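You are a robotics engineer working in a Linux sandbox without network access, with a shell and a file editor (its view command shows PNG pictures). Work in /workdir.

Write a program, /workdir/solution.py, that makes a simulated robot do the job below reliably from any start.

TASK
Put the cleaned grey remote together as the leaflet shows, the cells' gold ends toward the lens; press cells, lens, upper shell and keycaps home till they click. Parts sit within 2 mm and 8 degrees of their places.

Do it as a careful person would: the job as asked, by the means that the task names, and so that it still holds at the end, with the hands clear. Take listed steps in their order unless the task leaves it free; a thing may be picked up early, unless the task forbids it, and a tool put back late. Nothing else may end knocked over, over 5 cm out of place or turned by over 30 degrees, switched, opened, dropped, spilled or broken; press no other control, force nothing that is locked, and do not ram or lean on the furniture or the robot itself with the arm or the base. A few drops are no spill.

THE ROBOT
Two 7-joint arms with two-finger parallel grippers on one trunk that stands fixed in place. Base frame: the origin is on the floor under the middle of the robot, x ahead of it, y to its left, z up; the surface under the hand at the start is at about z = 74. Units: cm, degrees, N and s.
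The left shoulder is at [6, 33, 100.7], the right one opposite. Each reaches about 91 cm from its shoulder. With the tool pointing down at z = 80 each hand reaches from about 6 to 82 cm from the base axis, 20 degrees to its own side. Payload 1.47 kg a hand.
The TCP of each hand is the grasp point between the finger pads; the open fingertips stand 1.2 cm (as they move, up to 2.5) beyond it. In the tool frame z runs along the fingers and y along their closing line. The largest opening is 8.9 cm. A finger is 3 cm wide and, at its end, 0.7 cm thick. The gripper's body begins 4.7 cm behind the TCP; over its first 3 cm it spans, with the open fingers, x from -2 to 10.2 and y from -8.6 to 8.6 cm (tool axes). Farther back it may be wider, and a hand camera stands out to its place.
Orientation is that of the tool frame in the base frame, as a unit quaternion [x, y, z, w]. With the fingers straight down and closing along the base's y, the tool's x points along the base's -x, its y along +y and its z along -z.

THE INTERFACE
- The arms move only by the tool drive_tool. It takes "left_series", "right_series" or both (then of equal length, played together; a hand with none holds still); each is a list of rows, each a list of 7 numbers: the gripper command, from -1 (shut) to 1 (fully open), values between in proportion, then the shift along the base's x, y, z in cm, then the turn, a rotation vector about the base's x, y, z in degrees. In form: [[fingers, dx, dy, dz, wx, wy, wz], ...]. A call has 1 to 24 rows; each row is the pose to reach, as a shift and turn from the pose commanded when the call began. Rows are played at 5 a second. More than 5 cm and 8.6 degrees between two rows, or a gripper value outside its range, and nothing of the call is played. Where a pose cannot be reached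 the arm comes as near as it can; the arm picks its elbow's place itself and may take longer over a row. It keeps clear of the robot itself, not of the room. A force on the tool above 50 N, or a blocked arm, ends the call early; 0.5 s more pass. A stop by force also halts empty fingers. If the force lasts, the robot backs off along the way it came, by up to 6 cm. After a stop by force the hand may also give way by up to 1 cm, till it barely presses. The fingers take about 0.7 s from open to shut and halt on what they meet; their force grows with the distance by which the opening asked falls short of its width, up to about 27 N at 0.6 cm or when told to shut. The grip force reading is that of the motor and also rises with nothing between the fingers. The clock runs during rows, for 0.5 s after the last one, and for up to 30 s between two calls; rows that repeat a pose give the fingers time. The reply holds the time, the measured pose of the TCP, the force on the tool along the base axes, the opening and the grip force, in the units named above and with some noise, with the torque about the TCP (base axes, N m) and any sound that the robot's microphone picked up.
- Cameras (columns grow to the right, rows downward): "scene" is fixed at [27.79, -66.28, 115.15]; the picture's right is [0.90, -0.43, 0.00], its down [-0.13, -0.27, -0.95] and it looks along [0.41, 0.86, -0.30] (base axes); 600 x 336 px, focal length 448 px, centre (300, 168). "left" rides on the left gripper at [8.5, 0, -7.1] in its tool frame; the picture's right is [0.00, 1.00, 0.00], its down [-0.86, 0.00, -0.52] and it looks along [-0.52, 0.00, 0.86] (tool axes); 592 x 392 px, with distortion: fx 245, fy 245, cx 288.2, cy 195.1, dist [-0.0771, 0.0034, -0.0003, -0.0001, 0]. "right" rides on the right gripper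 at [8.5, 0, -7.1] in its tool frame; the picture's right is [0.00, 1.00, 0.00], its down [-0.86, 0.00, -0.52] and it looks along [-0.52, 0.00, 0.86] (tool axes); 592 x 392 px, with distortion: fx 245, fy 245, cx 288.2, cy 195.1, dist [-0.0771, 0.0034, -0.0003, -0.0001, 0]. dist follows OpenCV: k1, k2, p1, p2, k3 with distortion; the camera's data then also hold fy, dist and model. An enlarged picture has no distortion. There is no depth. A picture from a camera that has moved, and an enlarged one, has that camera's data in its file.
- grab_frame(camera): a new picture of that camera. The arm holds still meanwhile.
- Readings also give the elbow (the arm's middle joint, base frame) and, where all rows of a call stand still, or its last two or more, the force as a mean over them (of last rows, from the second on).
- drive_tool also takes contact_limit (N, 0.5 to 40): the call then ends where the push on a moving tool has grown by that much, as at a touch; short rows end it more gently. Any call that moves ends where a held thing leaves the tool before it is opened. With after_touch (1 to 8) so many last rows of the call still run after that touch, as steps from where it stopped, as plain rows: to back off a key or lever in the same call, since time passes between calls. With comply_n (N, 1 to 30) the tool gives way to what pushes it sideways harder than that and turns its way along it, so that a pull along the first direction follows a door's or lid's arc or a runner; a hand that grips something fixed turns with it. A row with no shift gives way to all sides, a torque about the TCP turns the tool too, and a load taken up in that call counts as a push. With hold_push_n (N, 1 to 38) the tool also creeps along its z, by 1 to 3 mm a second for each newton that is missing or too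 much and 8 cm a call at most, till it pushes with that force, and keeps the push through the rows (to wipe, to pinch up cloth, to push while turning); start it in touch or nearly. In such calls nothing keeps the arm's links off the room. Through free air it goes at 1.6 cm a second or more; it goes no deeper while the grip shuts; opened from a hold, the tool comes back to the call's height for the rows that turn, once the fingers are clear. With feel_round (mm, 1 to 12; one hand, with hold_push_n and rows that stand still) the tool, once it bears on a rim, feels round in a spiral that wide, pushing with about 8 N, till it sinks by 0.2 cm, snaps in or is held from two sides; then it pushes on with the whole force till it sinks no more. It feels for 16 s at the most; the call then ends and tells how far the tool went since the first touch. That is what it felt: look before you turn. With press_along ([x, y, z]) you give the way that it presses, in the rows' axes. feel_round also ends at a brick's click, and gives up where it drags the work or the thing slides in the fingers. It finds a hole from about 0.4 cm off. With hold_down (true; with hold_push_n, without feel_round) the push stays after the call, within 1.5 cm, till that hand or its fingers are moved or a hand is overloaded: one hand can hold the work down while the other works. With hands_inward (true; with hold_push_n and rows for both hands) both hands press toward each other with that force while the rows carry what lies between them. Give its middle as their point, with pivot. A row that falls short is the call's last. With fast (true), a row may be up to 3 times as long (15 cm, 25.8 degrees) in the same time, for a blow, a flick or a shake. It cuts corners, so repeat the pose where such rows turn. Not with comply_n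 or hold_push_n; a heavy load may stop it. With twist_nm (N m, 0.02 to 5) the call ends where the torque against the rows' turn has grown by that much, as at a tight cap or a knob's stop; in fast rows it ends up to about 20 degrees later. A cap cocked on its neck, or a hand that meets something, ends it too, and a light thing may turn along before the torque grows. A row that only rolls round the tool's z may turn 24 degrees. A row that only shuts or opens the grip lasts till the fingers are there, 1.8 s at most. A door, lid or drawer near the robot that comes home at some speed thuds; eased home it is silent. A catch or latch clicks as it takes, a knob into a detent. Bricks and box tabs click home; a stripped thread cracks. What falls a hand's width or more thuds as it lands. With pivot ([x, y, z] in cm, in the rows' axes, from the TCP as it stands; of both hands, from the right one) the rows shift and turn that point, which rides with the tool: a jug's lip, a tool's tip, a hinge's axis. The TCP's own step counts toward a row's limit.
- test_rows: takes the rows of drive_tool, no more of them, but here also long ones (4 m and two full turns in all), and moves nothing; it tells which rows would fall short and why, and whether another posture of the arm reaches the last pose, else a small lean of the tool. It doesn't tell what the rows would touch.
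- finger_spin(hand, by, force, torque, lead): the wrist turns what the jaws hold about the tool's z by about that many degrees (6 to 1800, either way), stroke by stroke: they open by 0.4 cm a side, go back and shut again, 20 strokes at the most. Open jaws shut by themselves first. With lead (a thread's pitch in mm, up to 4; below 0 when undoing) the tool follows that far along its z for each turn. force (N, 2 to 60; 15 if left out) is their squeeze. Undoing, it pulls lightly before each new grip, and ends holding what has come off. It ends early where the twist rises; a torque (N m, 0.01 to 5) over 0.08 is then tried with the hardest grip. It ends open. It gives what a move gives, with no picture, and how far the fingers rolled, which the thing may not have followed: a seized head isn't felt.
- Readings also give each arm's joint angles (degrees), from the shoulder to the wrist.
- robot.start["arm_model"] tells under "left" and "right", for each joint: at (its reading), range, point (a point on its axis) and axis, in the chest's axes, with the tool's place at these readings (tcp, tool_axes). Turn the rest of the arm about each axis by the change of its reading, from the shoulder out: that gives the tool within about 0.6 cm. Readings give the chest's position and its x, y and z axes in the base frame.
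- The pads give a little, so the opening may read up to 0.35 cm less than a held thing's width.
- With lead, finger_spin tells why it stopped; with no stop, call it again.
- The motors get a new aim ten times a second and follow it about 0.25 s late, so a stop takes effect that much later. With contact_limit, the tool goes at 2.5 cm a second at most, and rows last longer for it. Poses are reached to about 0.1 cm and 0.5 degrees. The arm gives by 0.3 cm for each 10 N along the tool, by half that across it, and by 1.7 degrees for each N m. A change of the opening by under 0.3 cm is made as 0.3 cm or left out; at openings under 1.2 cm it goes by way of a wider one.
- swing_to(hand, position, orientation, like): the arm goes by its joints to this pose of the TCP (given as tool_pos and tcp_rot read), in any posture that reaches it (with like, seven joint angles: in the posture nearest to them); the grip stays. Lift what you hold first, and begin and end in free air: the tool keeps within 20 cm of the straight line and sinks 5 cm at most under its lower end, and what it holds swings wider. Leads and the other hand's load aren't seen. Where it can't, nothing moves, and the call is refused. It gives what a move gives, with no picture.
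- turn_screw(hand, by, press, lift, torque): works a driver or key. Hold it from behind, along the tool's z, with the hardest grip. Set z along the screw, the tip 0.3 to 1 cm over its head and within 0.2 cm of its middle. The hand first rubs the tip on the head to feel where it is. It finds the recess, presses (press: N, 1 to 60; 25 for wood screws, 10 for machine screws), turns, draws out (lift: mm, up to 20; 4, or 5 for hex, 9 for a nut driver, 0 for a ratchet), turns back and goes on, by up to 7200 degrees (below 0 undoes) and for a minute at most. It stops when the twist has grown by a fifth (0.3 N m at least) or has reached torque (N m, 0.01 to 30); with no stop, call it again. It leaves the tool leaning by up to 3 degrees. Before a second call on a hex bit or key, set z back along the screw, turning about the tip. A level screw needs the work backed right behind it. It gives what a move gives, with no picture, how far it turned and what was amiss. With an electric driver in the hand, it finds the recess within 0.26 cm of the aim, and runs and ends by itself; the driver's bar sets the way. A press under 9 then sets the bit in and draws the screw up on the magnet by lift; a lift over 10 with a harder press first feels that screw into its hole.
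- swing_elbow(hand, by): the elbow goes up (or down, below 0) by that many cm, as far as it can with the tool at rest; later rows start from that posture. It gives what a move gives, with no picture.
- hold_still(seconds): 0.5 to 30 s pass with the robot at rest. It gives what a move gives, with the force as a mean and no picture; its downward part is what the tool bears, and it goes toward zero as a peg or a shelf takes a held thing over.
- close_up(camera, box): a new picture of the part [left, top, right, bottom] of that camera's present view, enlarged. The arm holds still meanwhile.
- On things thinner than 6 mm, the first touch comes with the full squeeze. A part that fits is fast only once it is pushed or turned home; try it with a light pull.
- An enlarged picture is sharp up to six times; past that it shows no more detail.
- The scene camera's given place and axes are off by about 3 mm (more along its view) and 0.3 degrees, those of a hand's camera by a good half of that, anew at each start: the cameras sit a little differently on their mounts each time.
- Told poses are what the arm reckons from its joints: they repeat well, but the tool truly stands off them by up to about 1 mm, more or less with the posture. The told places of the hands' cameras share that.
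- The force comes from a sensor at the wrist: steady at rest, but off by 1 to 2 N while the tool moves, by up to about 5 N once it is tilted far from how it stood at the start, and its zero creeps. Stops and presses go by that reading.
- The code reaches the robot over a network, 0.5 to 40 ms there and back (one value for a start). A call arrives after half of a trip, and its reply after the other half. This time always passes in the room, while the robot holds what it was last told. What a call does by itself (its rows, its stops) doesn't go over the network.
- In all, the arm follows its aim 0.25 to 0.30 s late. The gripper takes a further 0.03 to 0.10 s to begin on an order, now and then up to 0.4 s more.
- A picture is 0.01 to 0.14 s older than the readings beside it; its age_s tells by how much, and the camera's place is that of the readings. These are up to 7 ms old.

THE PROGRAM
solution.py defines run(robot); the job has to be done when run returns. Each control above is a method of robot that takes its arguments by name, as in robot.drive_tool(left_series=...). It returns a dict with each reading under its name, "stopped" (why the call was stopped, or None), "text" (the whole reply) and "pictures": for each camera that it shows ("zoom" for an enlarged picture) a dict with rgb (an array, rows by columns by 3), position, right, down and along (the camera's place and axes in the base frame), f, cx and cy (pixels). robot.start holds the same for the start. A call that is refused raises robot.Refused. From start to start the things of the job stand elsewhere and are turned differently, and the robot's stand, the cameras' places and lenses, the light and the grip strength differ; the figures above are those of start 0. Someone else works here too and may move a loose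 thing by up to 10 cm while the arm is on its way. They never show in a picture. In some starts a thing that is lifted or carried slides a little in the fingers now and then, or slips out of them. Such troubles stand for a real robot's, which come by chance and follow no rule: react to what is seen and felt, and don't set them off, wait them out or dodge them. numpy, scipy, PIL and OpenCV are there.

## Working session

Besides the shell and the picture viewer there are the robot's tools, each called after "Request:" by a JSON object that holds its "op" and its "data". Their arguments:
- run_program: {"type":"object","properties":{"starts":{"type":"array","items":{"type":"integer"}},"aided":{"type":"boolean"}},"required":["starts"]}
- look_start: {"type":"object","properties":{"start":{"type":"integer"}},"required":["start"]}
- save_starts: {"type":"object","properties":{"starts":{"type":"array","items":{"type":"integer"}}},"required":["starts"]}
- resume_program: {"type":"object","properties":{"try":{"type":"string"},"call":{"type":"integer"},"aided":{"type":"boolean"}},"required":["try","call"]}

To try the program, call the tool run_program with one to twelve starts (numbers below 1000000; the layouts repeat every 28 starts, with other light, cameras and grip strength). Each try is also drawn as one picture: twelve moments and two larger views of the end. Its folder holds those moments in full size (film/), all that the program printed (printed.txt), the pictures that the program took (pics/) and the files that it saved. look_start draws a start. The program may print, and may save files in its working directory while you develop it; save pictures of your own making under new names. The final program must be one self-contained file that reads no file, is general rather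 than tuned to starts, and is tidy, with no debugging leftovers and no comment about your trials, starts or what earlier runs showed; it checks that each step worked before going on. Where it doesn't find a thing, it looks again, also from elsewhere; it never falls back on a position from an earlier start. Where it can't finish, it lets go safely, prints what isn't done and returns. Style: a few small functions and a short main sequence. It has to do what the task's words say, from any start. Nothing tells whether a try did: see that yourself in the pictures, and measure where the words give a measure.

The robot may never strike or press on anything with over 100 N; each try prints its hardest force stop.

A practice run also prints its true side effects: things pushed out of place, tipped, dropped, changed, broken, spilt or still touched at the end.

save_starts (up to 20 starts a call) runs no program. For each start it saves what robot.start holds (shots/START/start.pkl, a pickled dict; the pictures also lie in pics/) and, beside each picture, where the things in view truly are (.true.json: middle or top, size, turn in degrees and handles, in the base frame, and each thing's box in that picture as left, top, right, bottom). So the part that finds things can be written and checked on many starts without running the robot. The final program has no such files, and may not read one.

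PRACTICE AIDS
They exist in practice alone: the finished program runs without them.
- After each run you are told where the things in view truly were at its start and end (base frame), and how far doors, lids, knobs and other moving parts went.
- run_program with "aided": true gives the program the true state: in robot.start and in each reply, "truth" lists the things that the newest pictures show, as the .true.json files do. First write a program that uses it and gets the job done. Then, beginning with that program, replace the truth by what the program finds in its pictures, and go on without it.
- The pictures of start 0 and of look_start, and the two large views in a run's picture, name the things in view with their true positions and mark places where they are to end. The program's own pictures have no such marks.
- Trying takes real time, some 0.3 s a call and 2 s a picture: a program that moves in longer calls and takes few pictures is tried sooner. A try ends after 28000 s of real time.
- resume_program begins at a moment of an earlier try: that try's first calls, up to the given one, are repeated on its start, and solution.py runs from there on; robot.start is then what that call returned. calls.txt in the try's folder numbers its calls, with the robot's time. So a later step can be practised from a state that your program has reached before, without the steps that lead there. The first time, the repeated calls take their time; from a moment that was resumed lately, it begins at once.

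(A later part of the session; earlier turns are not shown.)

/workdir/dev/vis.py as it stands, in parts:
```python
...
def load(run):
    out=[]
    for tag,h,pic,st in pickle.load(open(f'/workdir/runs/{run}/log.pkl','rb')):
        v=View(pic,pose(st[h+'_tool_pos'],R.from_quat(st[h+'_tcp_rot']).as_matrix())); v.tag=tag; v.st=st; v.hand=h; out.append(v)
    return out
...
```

Request:
{"op": "run_program", "data": {"starts": [31,38,39,41,43,45,46,49,51,54,56,36], "aided": true}}

```text
start 31: the program ran to its end; ended at 90 s after 98 calls; force stops 0; side effects: none; picture: runs/016_start31/film.png
truly, at the start (base frame, cm): green circuit board middle [57.0, 33.0, 75.7], turned -90.0 degrees; cream key mat middle [57.0, 41.0, 75.7], turned -90.0 degrees; black and gold cell middle [65.0, -10.1, 75.4], turned -83.0 degrees; black and gold cell middle [63.4, -12.4, 75.4], turned -118.0 degrees; dark red lens middle [64.4, -17.9, 74.4], turned 170.0 degrees; upper remote shell middle [57.0, 24.8, 75.6], turned -90.0 degrees; round red keycap middle [49.0, 2.5, 75.5], turned -90.0 degrees; round black keycap middle [54.0, -1.5, 75.5], turned -90.0 degrees; long blue keycap middle [67.7, 7.6, 75.5], turned 65.0 degrees; long green keycap middle [70.8, -15.1, 74.7], turned 61.0 degrees; square orange keycap middle [49.0, -6.0, 75.5], turned -90.0 degrees; square yellow keycap middle [54.0, 7.0, 75.5], turned -90.0 degrees; round white keycap middle [49.0, 7.0, 75.5], turned -90.0 degrees; round white keycap middle [58.2, 3.0, 75.5], turned -90.0 degrees; round white keycap middle [54.5, -6.0, 75.5], turned -90.0 degrees; round white keycap middle [63.2, -2.5, 75.5], turned 79.0 degrees
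truly, at the end (base frame, cm): green circuit board middle [57.0, 33.0, 75.7], turned -90.0 degrees; cream key mat middle [57.0, 41.0, 75.7], turned -90.0 degrees; black and gold cell middle [65.0, -10.1, 75.4], turned -83.0 degrees; black and gold cell middle [63.4, -12.4, 75.4], turned -118.0 degrees; dark red lens middle [64.4, -17.9, 74.4], turned 170.0 degrees; upper remote shell middle [57.0, 24.8, 75.6], turned -90.0 degrees; round red keycap middle [49.0, 2.5, 75.5], turned -90.0 degrees; round black keycap middle [54.0, -1.5, 75.5], turned -90.0 degrees; long blue keycap middle [67.7, 7.6, 75.5], turned 65.0 degrees; long green keycap middle [70.8, -15.1, 74.7], turned 61.0 degrees; square orange keycap middle [49.0, -6.0, 75.5], turned -90.0 degrees; square yellow keycap middle [54.0, 7.0, 75.5], turned -90.0 degrees; round white keycap middle [49.0, 7.0, 75.5], turned -90.0 degrees; round white keycap middle [58.2, 3.0, 75.5], turned -90.0 degrees; round white keycap middle [54.5, -6.0, 75.5], turned -90.0 degrees; round white keycap middle [63.2, -2.5, 75.5], turned 79.0 degrees

start 38: the program ran to its end; ended at 88 s after 96 calls; force stops 0; side effects: none; picture: runs/016_start38/film.png
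truly, at the start (base frame, cm): green circuit board middle [67.0, 28.0, 75.7], turned -90.0 degrees; cream key mat middle [67.0, 36.0, 75.7], turned -90.0 degrees; black and gold cell middle [76.5, -20.6, 75.4], turned 5.0 degrees; black and gold cell middle [54.2, -20.9, 74.5], turned -173.0 degrees; dark red lens middle [77.4, -7.2, 75.3], turned -58.0 degrees; upper remote shell middle [67.0, 19.8, 75.6], turned -90.0 degrees; round red keycap middle [59.0, -2.5, 75.5], turned -90.0 degrees; round black keycap middle [64.0, -6.5, 75.5], turned -90.0 degrees; long blue keycap middle [77.4, 1.3, 75.5], turned 142.0 degrees; long green keycap middle [80.6, -12.7, 74.7], turned -174.0 degrees; square orange keycap middle [59.0, -11.0, 75.5], turned -90.0 degrees; square yellow keycap middle [64.0, 2.0, 75.5], turned -90.0 degrees; round white keycap middle [59.0, 2.0, 75.5], turned -90.0 degrees; round white keycap middle [68.2, -2.0, 75.5], turned -90.0 degrees; round white keycap middle [64.5, -11.0, 75.5], turned -90.0 degrees; round white keycap middle [60.8, -18.2, 75.5], turned 43.0 degrees
truly, at the end (base frame, cm): green circuit board middle [67.0, 28.0, 75.7], turned -90.0 degrees; cream key mat middle [67.0, 36.0, 75.7], turned -90.0 degrees; black and gold cell middle [76.5, -20.6, 75.4], turned 5.0 degrees; black and gold cell middle [54.2, -20.9, 74.5], turned -173.0 degrees; dark red lens middle [77.4, -7.2, 75.3], turned -58.0 degrees; upper remote shell middle [67.0, 19.8, 75.6], turned -90.0 degrees; round red keycap middle [59.0, -2.5, 75.5], turned -90.0 degrees; round black keycap middle [64.0, -6.5, 75.5], turned -90.0 degrees; long blue keycap middle [77.4, 1.3, 75.5], turned 142.0 degrees; long green keycap middle [80.6, -12.7, 74.7],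 turned -174.0 degrees; square orange keycap middle [59.0, -11.0, 75.5], turned -90.0 degrees; square yellow keycap middle [64.0, 2.0, 75.5], turned -90.0 degrees; round white keycap middle [59.0, 2.0, 75.5], turned -90.0 degrees; round white keycap middle [68.2, -2.0, 75.5], turned -90.0 degrees; round white keycap middle [64.5, -11.0, 75.5], turned -90.0 degrees; round white keycap middle [60.8, -18.2, 75.5], turned 43.0 degrees

start 39: the program ran to its end; ended at 82 s after 92 calls; force stops 0; side effects: none; picture: runs/016_start39/film.png
truly, at the start (base frame, cm): green circuit board middle [57.0, 23.0, 75.7], turned -90.0 degrees; cream key mat middle [57.0, 31.0, 75.7], turned -90.0 degrees; black and gold cell middle [46.3, -24.0, 75.4], turned 87.0 degrees; black and gold cell middle [58.9, -28.8, 74.5], turned 118.0 degrees; dark red lens middle [70.1, -20.1, 75.0], turned -139.0 degrees; upper remote shell middle [57.0, 14.8, 75.6], turned -90.0 degrees; round red keycap middle [49.0, -7.5, 75.5], turned -90.0 degrees; round black keycap middle [54.0, -11.5, 75.5], turned -90.0 degrees; long blue keycap middle [67.9, -10.9, 75.5], turned 68.0 degrees; long green keycap middle [66.9, -26.6, 75.3], turned -23.0 degrees; square orange keycap middle [49.0, -16.0, 75.5], turned -90.0 degrees; square yellow keycap middle [54.0, -3.0, 75.5], turned -90.0 degrees; round white keycap middle [49.0, -3.0, 75.5], turned -90.0 degrees; round white keycap middle [58.2, -7.0, 75.5], turned -90.0 degrees; round white keycap middle [54.5, -16.0, 75.5], turned -90.0 degrees; round white keycap middle [65.1, -6.3, 75.5], turned -156.0 degrees
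truly, at the end (base frame, cm): green circuit board middle [57.0, 23.0, 75.7], turned -90.0 degrees; cream key mat middle [57.0, 31.0, 75.7], turned -90.0 degrees; black and gold cell middle [46.3, -24.0, 75.4], turned 87.0 degrees; black and gold cell middle [58.9, -28.8, 74.5], turned 118.0 degrees; dark red lens middle [70.1, -20.1, 75.0], turned -139.0 degrees; upper remote shell middle [57.0, 14.8, 75.6], turned -90.0 degrees; round red keycap middle [49.0, -7.5, 75.5], turned -90.0 degrees; round black keycap middle [54.0, -11.5, 75.5], turned -90.0 degrees; long blue keycap middle [67.9, -10.9, 75.5], turned 68.0 degrees; long green keycap middle [66.9, -26.6, 75.3], turned -23.0 degrees; square orange keycap middle [49.0, -16.0, 75.5], turned -90.0 degrees; square yellow keycap middle [54.0, -3.0, 75.5], turned -90.0 degrees; round white keycap middle [49.0, -3.0, 75.5], turned -90.0 degrees; round white keycap middle [58.2, -7.0, 75.5], turned -90.0 degrees; round white keycap middle [54.5, -16.0, 75.5], turned -90.0 degrees; round white keycap middle [65.1, -6.3, 75.5], turned -156.0 degrees

start 41: the program ran to its end; ended at 90 s after 96 calls; force stops 0; side effects: none; picture: runs/016_start41/film.png
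truly, at the start (base frame, cm): green circuit board middle [67.0, 13.0, 75.7], turned -90.0 degrees; cream key mat middle [67.0, 21.0, 75.7], turned -90.0 degrees; black and gold cell middle [75.7, -23.9, 75.4], turned -128.0 degrees; black and gold cell middle [78.9, -28.4, 75.4], turned -90.0 degrees; dark red lens middle [63.5, -36.5, 75.0], turned 98.0 degrees; upper remote shell middle [67.0, 4.8, 75.6], turned -90.0 degrees; round red keycap middle [59.0, -17.5, 75.5], turned -90.0 degrees; round black keycap middle [64.0, -21.5, 75.5], turned -90.0 degrees; long blue keycap middle [77.6, -16.4, 75.5], turned -95.0 degrees; long green keycap middle [74.9, -34.5, 75.5], turned -5.0 degrees; square orange keycap middle [59.0, -26.0, 75.5], turned -90.0 degrees; square yellow keycap middle [64.0, -13.0, 75.5], turned -90.0 degrees; round white keycap middle [59.0, -13.0, 75.5], turned -90.0 degrees; round white keycap middle [68.2, -17.0, 75.5], turned -90.0 degrees; round white keycap middle [64.5, -26.0, 75.5], turned -90.0 degrees; round white keycap middle [53.8, -33.1, 74.8], turned 87.0 degrees
truly, at the end (base frame, cm): green circuit board middle [67.0, 13.0, 75.7], turned -90.0 degrees; cream key mat middle [67.0, 21.0, 75.7], turned -90.0 degrees; black and gold cell middle [75.7, -23.9, 75.4], turned -128.0 degrees; black and gold cell middle [78.9, -28.4, 75.4], turned -90.0 degrees; dark red lens middle [63.5, -36.5, 75.0], turned 98.0 degrees; upper remote shell middle [67.0, 4.8, 75.6], turned -90.0 degrees; round red keycap middle [59.0, -17.5, 75.5], turned -90.0 degrees; round black keycap middle [64.0, -21.5, 75.5], turned -90.0 degrees; long blue keycap middle [77.6, -16.4, 75.5], turned -95.0 degrees; long green keycap middle [74.9,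 -34.5, 75.5], turned -5.0 degrees; square orange keycap middle [59.0, -26.0, 75.5], turned -90.0 degrees; square yellow keycap middle [64.0, -13.0, 75.5], turned -90.0 degrees; round white keycap middle [59.0, -13.0, 75.5], turned -90.0 degrees; round white keycap middle [68.2, -17.0, 75.5], turned -90.0 degrees; round white keycap middle [64.5, -26.0, 75.5], turned -90.0 degrees; round white keycap middle [53.8, -33.1, 74.8], turned 87.0 degrees

start 43: the program ran to its end; ended at 95 s after 104 calls; force stops 0; side effects: none; picture: runs/016_start43/film.png
truly, at the start (base frame, cm): green circuit board middle [57.0, 28.0, 75.7], turned -90.0 degrees; cream key mat middle [57.0, 36.0, 75.7], turned -90.0 degrees; black and gold cell middle [52.4, -20.7, 75.4], turned -54.0 degrees; black and gold cell middle [60.6, -17.9, 75.4], turned 46.0 degrees; dark red lens middle [46.5, -22.3, 74.4], turned 159.0 degrees; upper remote shell middle [57.0, 19.8, 75.6], turned -90.0 degrees; round red keycap middle [49.0, -2.5, 75.5], turned -90.0 degrees; round black keycap middle [54.0, -6.5, 75.5], turned -90.0 degrees; long blue keycap middle [67.6, -16.3, 75.5], turned -176.0 degrees; long green keycap middle [68.1, -2.3, 75.5], turned 26.0 degrees; square orange keycap middle [49.0, -11.0, 75.5], turned -90.0 degrees; square yellow keycap middle [54.0, 2.0, 75.5], turned -90.0 degrees; round white keycap middle [49.0, 2.0, 75.5], turned -90.0 degrees; round white keycap middle [58.2, -2.0, 75.5], turned -90.0 degrees; round white keycap middle [54.5, -11.0, 75.5], turned -90.0 degrees; round white keycap middle [71.2, -20.4, 74.6], turned 13.0 degrees
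truly, at the end (base frame, cm): green circuit board middle [57.0, 28.0, 75.7], turned -90.0 degrees; cream key mat middle [57.0, 36.0, 75.7], turned -90.0 degrees; black and gold cell middle [52.4, -20.7, 75.4], turned -54.0 degrees; black and gold cell middle [60.6, -17.9, 75.4], turned 46.0 degrees; dark red lens middle [48.2, -30.0, 74.4], turned 151.0 degrees; upper remote shell middle [57.0, 19.8, 75.6], turned -90.0 degrees; round red keycap middle [49.0, -2.5, 75.5], turned -90.0 degrees; round black keycap middle [54.0, -6.5, 75.5], turned -90.0 degrees; long blue keycap middle [67.6, -16.3, 75.5], turned -176.0 degrees; long green keycap middle [68.1, -2.3, 75.5], turned 26.0 degrees; square orange keycap middle [49.0, -11.0, 75.5], turned -90.0 degrees; square yellow keycap middle [54.0, 2.0, 75.5], turned -90.0 degrees; round white keycap middle [49.0, 2.0, 75.5], turned -90.0 degrees; round white keycap middle [58.2, -2.0, 75.5], turned -90.0 degrees; round white keycap middle [54.5, -11.0, 75.5], turned -90.0 degrees; round white keycap middle [71.2, -20.4, 74.6], turned 13.0 degrees

start 45: the program ran to its end; ended at 92 s after 96 calls; force stops 0; side effects: none; picture: runs/016_start45/film.png
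truly, at the start (base frame, cm): green circuit board middle [62.0, 28.0, 75.7], turned -90.0 degrees; cream key mat middle [62.0, 36.0, 75.7], turned -90.0 degrees; black and gold cell middle [72.9, -3.4, 75.4], turned 75.0 degrees; black and gold cell middle [54.7, -19.4, 75.4], turned -94.0 degrees; dark red lens middle [49.5, -18.5, 75.0], turned -176.0 degrees; upper remote shell middle [62.0, 19.8, 75.6], turned -90.0 degrees; round red keycap middle [54.0, -2.5, 75.5], turned -90.0 degrees; round black keycap middle [59.0, -6.5, 75.5], turned -90.0 degrees; long blue keycap middle [67.6, -10.5, 75.7], turned 130.0 degrees; long green keycap middle [64.9, -19.0, 75.5], turned -106.0 degrees; square orange keycap middle [54.0, -11.0, 75.5], turned -90.0 degrees; square yellow keycap middle [59.0, 2.0, 75.5], turned -90.0 degrees; round white keycap middle [54.0, 2.0, 75.5], turned -90.0 degrees; round white keycap middle [63.2, -2.0, 75.5], turned -90.0 degrees; round white keycap middle [59.5, -11.0, 75.5], turned -90.0 degrees; round white keycap middle [60.3, -17.2, 75.5], turned 127.0 degrees
truly, at the end (base frame, cm): green circuit board middle [62.0, 28.0, 75.7], turned -90.0 degrees; cream key mat middle [62.0, 36.0, 75.7], turned -90.0 degrees; black and gold cell middle [72.9, -3.4, 75.4], turned 75.0 degrees; black and gold cell middle [54.7, -19.4, 75.4], turned -94.0 degrees; dark red lens middle [49.5, -18.5, 75.0], turned -176.0 degrees; upper remote shell middle [62.0, 19.8, 75.6], turned -90.0 degrees; round red keycap middle [54.0, -2.5, 75.5], turned -90.0 degrees; round black keycap middle [59.0, -6.5, 75.5], turned -90.0 degrees; long blue keycap middle [67.6, -10.5, 75.7], turned 130.0 degrees; long green keycap middle [64.9, -19.0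, 75.5], turned -106.0 degrees; square orange keycap middle [54.0, -11.0, 75.5], turned -90.0 degrees; square yellow keycap middle [59.0, 2.0, 75.5], turned -90.0 degrees; round white keycap middle [54.0, 2.0, 75.5], turned -90.0 degrees; round white keycap middle [63.2, -2.0, 75.5], turned -90.0 degrees; round white keycap middle [59.5, -11.0, 75.5], turned -90.0 degrees; round white keycap middle [60.3, -17.2, 75.5], turned 127.0 degrees

start 46: the program ran to its end; ended at 92 s after 96 calls; force stops 0; side effects: none; picture: runs/016_start46/film.png
truly, at the start (base frame, cm): green circuit board middle [57.0, 23.0, 75.7], turned -90.0 degrees; cream key mat middle [57.0, 31.0, 75.7], turned -90.0 degrees; black and gold cell middle [67.3, -14.0, 75.4], turned 4.0 degrees; black and gold cell middle [59.3, -29.2, 74.5], turned 118.0 degrees; dark red lens middle [69.9, -21.1, 74.4], turned 112.0 degrees; upper remote shell middle [57.0, 14.8, 75.6], turned -90.0 degrees; round red keycap middle [49.0, -7.5, 75.5], turned -90.0 degrees; round black keycap middle [54.0, -11.5, 75.5], turned -90.0 degrees; long blue keycap middle [57.8, -21.9, 75.5], turned -161.0 degrees; long green keycap middle [45.9, -27.3, 74.6], turned 100.0 degrees; square orange keycap middle [49.0, -16.0, 75.5], turned -90.0 degrees; square yellow keycap middle [54.0, -3.0, 75.5], turned -90.0 degrees; round white keycap middle [49.0, -3.0, 75.5], turned -90.0 degrees; round white keycap middle [58.2, -7.0, 75.5], turned -90.0 degrees; round white keycap middle [54.5, -16.0, 75.5], turned -90.0 degrees; round white keycap middle [63.6, -20.2, 75.5], turned 24.0 degrees
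truly, at the end (base frame, cm): green circuit board middle [57.0, 23.0, 75.7], turned -90.0 degrees; cream key mat middle [57.0, 31.0, 75.7], turned -90.0 degrees; black and gold cell middle [67.3, -14.0, 75.4], turned 4.0 degrees; black and gold cell middle [59.3, -29.2, 74.5], turned 118.0 degrees; dark red lens middle [69.9, -21.1, 74.4], turned 112.0 degrees; upper remote shell middle [57.0, 14.8, 75.6], turned -90.0 degrees; round red keycap middle [49.0, -7.5, 75.5], turned -90.0 degrees; round black keycap middle [54.0, -11.5, 75.5], turned -90.0 degrees; long blue keycap middle [57.8, -21.9, 75.5], turned -161.0 degrees; long green keycap middle [45.9, -27.3, 74.6], turned 100.0 degrees; square orange keycap middle [49.0, -16.0, 75.5], turned -90.0 degrees; square yellow keycap middle [54.0, -3.0, 75.5], turned -90.0 degrees; round white keycap middle [49.0, -3.0, 75.5], turned -90.0 degrees; round white keycap middle [58.2, -7.0, 75.5], turned -90.0 degrees; round white keycap middle [54.5, -16.0, 75.5], turned -90.0 degrees; round white keycap middle [63.6, -20.2, 75.5], turned 24.0 degrees

start 49: the program ran to its end; ended at 103 s after 103 calls; force stops 0; side effects: none; picture: runs/016_start49/film.png
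truly, at the start (base frame, cm): green circuit board middle [62.0, 33.0, 75.7], turned -90.0 degrees; cream key mat middle [62.0, 41.0, 75.7], turned -90.0 degrees; black and gold cell middle [75.0, -16.1, 75.1], turned -106.0 degrees; black and gold cell middle [60.7, -12.2, 75.4], turned 130.0 degrees; dark red lens middle [64.2, -16.5, 75.0], turned -89.0 degrees; upper remote shell middle [62.0, 24.8, 75.6], turned -90.0 degrees; round red keycap middle [54.0, 2.5, 75.5], turned -90.0 degrees; round black keycap middle [59.0, -1.5, 75.5], turned -90.0 degrees; long blue keycap middle [73.3, 4.8, 75.5], turned -32.0 degrees; long green keycap middle [49.3, -14.4, 75.3], turned -85.0 degrees; square orange keycap middle [54.0, -6.0, 75.5], turned -90.0 degrees; square yellow keycap middle [59.0, 7.0, 75.5], turned -90.0 degrees; round white keycap middle [54.0, 7.0, 75.5], turned -90.0 degrees; round white keycap middle [63.2, 3.0, 75.5], turned -90.0 degrees; round white keycap middle [59.5, -6.0, 75.5], turned -90.0 degrees; round white keycap middle [53.5, -12.9, 75.5], turned -58.0 degrees
truly, at the end (base frame, cm): green circuit board middle [62.0, 33.0, 75.7], turned -90.0 degrees; cream key mat middle [62.0, 41.0, 75.7], turned -90.0 degrees; black and gold cell middle [75.0, -16.1, 75.1], turned -106.0 degrees; black and gold cell middle [60.7, -12.2, 75.4], turned 130.0 degrees; dark red lens middle [64.2, -16.5, 75.0], turned -89.0 degrees; upper remote shell middle [62.0, 24.8, 75.6], turned -90.0 degrees; round red keycap middle [54.0, 2.5, 75.5], turned -90.0 degrees; round black keycap middle [59.0, -1.5, 75.5], turned -90.0 degrees; long blue keycap middle [73.3, 4.8, 75.5], turned -32.0 degrees; long green keycap middle [49.3, -14.4, 75.3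], turned -85.0 degrees; square orange keycap middle [54.0, -6.0, 75.5], turned -90.0 degrees; square yellow keycap middle [59.0, 7.0, 75.5], turned -90.0 degrees; round white keycap middle [54.0, 7.0, 75.5], turned -90.0 degrees; round white keycap middle [63.2, 3.0, 75.5], turned -90.0 degrees; round white keycap middle [59.5, -6.0, 75.5], turned -90.0 degrees; round white keycap middle [53.5, -12.9, 75.5], turned -58.0 degrees

start 51: the program ran to its end; ended at 86 s after 96 calls; force stops 0; side effects: none; picture: runs/016_start51/film.png
truly, at the start (base frame, cm): green circuit board middle [67.0, 18.0, 75.7], turned -90.0 degrees; cream key mat middle [67.0, 26.0, 75.7], turned -90.0 degrees; black and gold cell middle [60.7, -29.3, 75.4], turned 67.0 degrees; black and gold cell middle [72.9, -31.6, 75.2], turned -172.0 degrees; dark red lens middle [69.5, -32.1, 74.4], turned 17.0 degrees; upper remote shell middle [67.0, 9.8, 75.6], turned -90.0 degrees; round red keycap middle [59.0, -12.5, 75.5], turned -90.0 degrees; round black keycap middle [64.0, -16.5, 75.5], turned -90.0 degrees; long blue keycap middle [77.0, -19.7, 75.5], turned -118.0 degrees; long green keycap middle [75.8, -25.1, 75.5], turned 177.0 degrees; square orange keycap middle [59.0, -21.0, 75.5], turned -90.0 degrees; square yellow keycap middle [64.0, -8.0, 75.5], turned -90.0 degrees; round white keycap middle [59.0, -8.0, 75.5], turned -90.0 degrees; round white keycap middle [68.2, -12.0, 75.5], turned -90.0 degrees; round white keycap middle [64.5, -21.0, 75.5], turned -90.0 degrees; round white keycap middle [81.0, -27.4, 74.6], turned -112.0 degrees
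truly, at the end (base frame, cm): green circuit board middle [67.0, 18.0, 75.7], turned -90.0 degrees; cream key mat middle [67.0, 26.0, 75.7], turned -90.0 degrees; black and gold cell middle [60.7, -29.3, 75.4], turned 67.0 degrees; black and gold cell middle [72.9, -31.6, 75.2], turned -172.0 degrees; dark red lens middle [69.5, -32.1, 74.4], turned 17.0 degrees; upper remote shell middle [67.0, 9.8, 75.6], turned -90.0 degrees; round red keycap middle [59.0, -12.5, 75.5], turned -90.0 degrees; round black keycap middle [64.0, -16.5, 75.5], turned -90.0 degrees; long blue keycap middle [77.0, -19.7, 75.5], turned -118.0 degrees; long green keycap middle [75.8, -25.1, 75.5], turned 177.0 degrees; square orange keycap middle [59.0, -21.0, 75.5], turned -90.0 degrees; square yellow keycap middle [64.0, -8.0, 75.5], turned -90.0 degrees; round white keycap middle [59.0, -8.0, 75.5], turned -90.0 degrees; round white keycap middle [68.2, -12.0, 75.5], turned -90.0 degrees; round white keycap middle [64.5, -21.0, 75.5], turned -90.0 degrees; round white keycap middle [81.0, -27.4, 74.6], turned -112.0 degrees

start 54: the program ran to its end; ended at 88 s after 96 calls; force stops 0; side effects: none; picture: runs/016_start54/film.png
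truly, at the start (base frame, cm): green circuit board middle [57.0, 23.0, 75.7], turned -90.0 degrees; cream key mat middle [57.0, 31.0, 75.7], turned -90.0 degrees; black and gold cell middle [64.4, -11.7, 75.4], turned -93.0 degrees; black and gold cell middle [63.2, -24.5, 75.4], turned -112.0 degrees; dark red lens middle [58.1, -24.2, 75.3], turned -39.0 degrees; upper remote shell middle [57.0, 14.8, 75.6], turned -90.0 degrees; round red keycap middle [49.0, -7.5, 75.5], turned -90.0 degrees; round black keycap middle [54.0, -11.5, 75.5], turned -90.0 degrees; long blue keycap middle [61.9, -7.0, 75.5], turned -165.0 degrees; long green keycap middle [68.4, 3.9, 75.5], turned -170.0 degrees; square orange keycap middle [49.0, -16.0, 75.5], turned -90.0 degrees; square yellow keycap middle [54.0, -3.0, 75.5], turned -90.0 degrees; round white keycap middle [49.0, -3.0, 75.5], turned -90.0 degrees; round white keycap middle [58.2, -7.0, 75.5], turned -90.0 degrees; round white keycap middle [54.5, -16.0, 75.5], turned -90.0 degrees; round white keycap middle [61.6, -17.1, 75.8], turned -22.0 degrees
truly, at the end (base frame, cm): green circuit board middle [57.0, 23.0, 75.7], turned -90.0 degrees; cream key mat middle [57.0, 31.0, 75.7], turned -90.0 degrees; black and gold cell middle [64.4, -11.7, 75.4], turned -93.0 degrees; black and gold cell middle [63.2, -24.5, 75.4], turned -112.0 degrees; dark red lens middle [58.1, -24.2, 75.3], turned -39.0 degrees; upper remote shell middle [57.0, 14.8, 75.6], turned -90.0 degrees; round red keycap middle [49.0, -7.5, 75.5], turned -90.0 degrees; round black keycap middle [54.0, -11.5, 75.5], turned -90.0 degrees; long blue keycap middle [61.9, -7.0, 75.5], turned -165.0 degrees; long green keycap middle [68.4,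 3.9, 75.5], turned -170.0 degrees; square orange keycap middle [49.0, -16.0, 75.5], turned -90.0 degrees; square yellow keycap middle [54.0, -3.0, 75.5], turned -90.0 degrees; round white keycap middle [49.0, -3.0, 75.5], turned -90.0 degrees; round white keycap middle [58.2, -7.0, 75.5], turned -90.0 degrees; round white keycap middle [54.5, -16.0, 75.5], turned -90.0 degrees; round white keycap middle [61.6, -17.1, 75.8], turned -22.0 degrees

start 56: the program ran to its end; ended at 95 s after 97 calls; force stops 0; side effects: none; picture: runs/016_start56/film.png
truly, at the start (base frame, cm): green circuit board middle [67.0, 28.0, 75.7], turned -90.0 degrees; cream key mat middle [67.0, 36.0, 75.7], turned -90.0 degrees; black and gold cell middle [80.1, -18.5, 75.1], turned -95.0 degrees; black and gold cell middle [75.2, -15.3, 75.4], turned 76.0 degrees; dark red lens middle [76.6, -21.9, 74.4], turned -167.0 degrees; upper remote shell middle [67.0, 19.8, 75.6], turned -90.0 degrees; round red keycap middle [59.0, -2.5, 75.5], turned -90.0 degrees; round black keycap middle [64.0, -6.5, 75.5], turned -90.0 degrees; long blue keycap middle [78.4, 13.0, 75.5], turned -169.0 degrees; long green keycap middle [66.8, -19.0, 75.5], turned 36.0 degrees; square orange keycap middle [59.0, -11.0, 75.5], turned -90.0 degrees; square yellow keycap middle [64.0, 2.0, 75.5], turned -90.0 degrees; round white keycap middle [59.0, 2.0, 75.5], turned -90.0 degrees; round white keycap middle [68.2, -2.0, 75.5], turned -90.0 degrees; round white keycap middle [64.5, -11.0, 75.5], turned -90.0 degrees; round white keycap middle [71.3, -2.9, 75.5], turned -84.0 degrees
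truly, at the end (base frame, cm): green circuit board middle [67.0, 28.0, 75.7], turned -90.0 degrees; cream key mat middle [67.0, 36.0, 75.7], turned -90.0 degrees; black and gold cell middle [80.1, -18.5, 75.1], turned -95.0 degrees; black and gold cell middle [75.2, -15.3, 75.4], turned 76.0 degrees; dark red lens middle [76.6, -21.9, 74.4], turned -167.0 degrees; upper remote shell middle [67.0, 19.8, 75.6], turned -90.0 degrees; round red keycap middle [59.0, -2.5, 75.5], turned -90.0 degrees; round black keycap middle [64.0, -6.5, 75.5], turned -90.0 degrees; long blue keycap middle [78.4, 13.0, 75.5], turned -169.0 degrees; long green keycap middle [66.8, -19.0, 75.5], turned 36.0 degrees; square orange keycap middle [59.0, -11.0, 75.5], turned -90.0 degrees; square yellow keycap middle [64.0, 2.0, 75.5], turned -90.0 degrees; round white keycap middle [59.0, 2.0, 75.5], turned -90.0 degrees; round white keycap middle [68.2, -2.0, 75.5], turned -90.0 degrees; round white keycap middle [64.5, -11.0, 75.5], turned -90.0 degrees; round white keycap middle [71.3, -2.9, 75.5], turned -84.0 degrees

start 36: the program ran to its end; ended at 101 s after 99 calls; force stops 0; side effects: none; picture: runs/016_start36/film.png
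truly, at the start (base frame, cm): green circuit board middle [62.0, 33.0, 75.7], turned -90.0 degrees; cream key mat middle [62.0, 41.0, 75.7], turned -90.0 degrees; black and gold cell middle [52.5, -14.8, 75.4], turned -19.0 degrees; black and gold cell middle [70.5, -17.6, 75.0], turned -47.0 degrees; dark red lens middle [57.3, -14.7, 75.3], turned 75.0 degrees; upper remote shell middle [62.0, 24.8, 75.6], turned -90.0 degrees; round red keycap middle [54.0, 2.5, 75.5], turned -90.0 degrees; round black keycap middle [59.0, -1.5, 75.5], turned -90.0 degrees; long blue keycap middle [73.4, 17.3, 75.5], turned -14.0 degrees; long green keycap middle [71.9, 1.5, 75.5], turned 29.0 degrees; square orange keycap middle [54.0, -6.0, 75.5], turned -90.0 degrees; square yellow keycap middle [59.0, 7.0, 75.5], turned -90.0 degrees; round white keycap middle [54.0, 7.0, 75.5], turned -90.0 degrees; round white keycap middle [63.2, 3.0, 75.5], turned -90.0 degrees; round white keycap middle [59.5, -6.0, 75.5], turned -90.0 degrees; round white keycap middle [62.7, -13.2, 75.5], turned 129.0 degrees
truly, at the end (base frame, cm): green circuit board middle [62.0, 33.0, 75.7], turned -90.0 degrees; cream key mat middle [62.0, 41.0, 75.7], turned -90.0 degrees; black and gold cell middle [52.5, -14.8, 75.4], turned -19.0 degrees; black and gold cell middle [70.5, -17.6, 75.0], turned -47.0 degrees; dark red lens middle [57.3, -14.7, 75.3], turned 75.0 degrees; upper remote shell middle [62.0, 24.8, 75.6], turned -90.0 degrees; round red keycap middle [54.0, 2.5, 75.5], turned -90.0 degrees; round black keycap middle [59.0, -1.5, 75.5], turned -90.0 degrees; long blue keycap middle [73.4, 17.3, 75.5], turned -14.0 degrees; long green keycap middle [71.9, 1.5, 75.5], turned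 29.0 degrees; square orange keycap middle [54.0, -6.0, 75.5], turned -90.0 degrees; square yellow keycap middle [59.0, 7.0, 75.5], turned -90.0 degrees; round white keycap middle [54.0, 7.0, 75.5], turned -90.0 degrees; round white keycap middle [63.2, 3.0, 75.5], turned -90.0 degrees; round white keycap middle [59.5, -6.0, 75.5], turned -90.0 degrees; round white keycap middle [62.7, -13.2, 75.5], turned 129.0 degrees
```

```bash
cd /workdir; cat > dev/data.py <<'EOF'
import json,glob,cv2,numpy as np
def pic(f):
    d=json.load(open(f[:-4]+'.json')); d['rgb']=cv2.imread(f)[...,::-1].copy(); return d
def probe(run):
    L=json.load(open(run+'/log.json')); fs=sorted(glob.glob(run+'/pics/*_zoom.png'),key=lambda f:int(f.split('/')[-1].split('_')[0]))
    for e,f in zip(L['log'],fs): e['file']=f; e['tool']=np.array(e['tool'])
    return L['log'],L['truth']
RUNS=sorted(glob.glob('/workdir/runs/01[56]_*'))
def sheet(ims,out='/tmp/a.png',cols=3,scale=1):
    ims=[cv2.resize(i,None,fx=scale,fy=scale,interpolation=cv2.INTER_AREA) for i in ims]
    h=max(i.shape[0] for i in ims); w=max(i.shape[1] for i in ims)
    M=np.zeros((h*((len(ims)+cols-1)//cols),w*cols,3),np.uint8)
    for k,i in enumerate(ims): M[k//cols*h:k//cols*h+i.shape[0],k%cols*w:k%cols*w+i.shape[1]]=i
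    cv2.imwrite(out,M[...,::-1])
EOF
cd dev; python - <<'EOF'
from data import *
ims=[]
for r in RUNS[1:]:
    L,T=probe(r); S=[e for e in L if e['tag']=='survey']
    ims+=[pic(S[k]['file'])['rgb'] for k in (2,5,6)]
sheet(ims,cols=6,scale=0.54)
EOF
```

```text
(no output)
```

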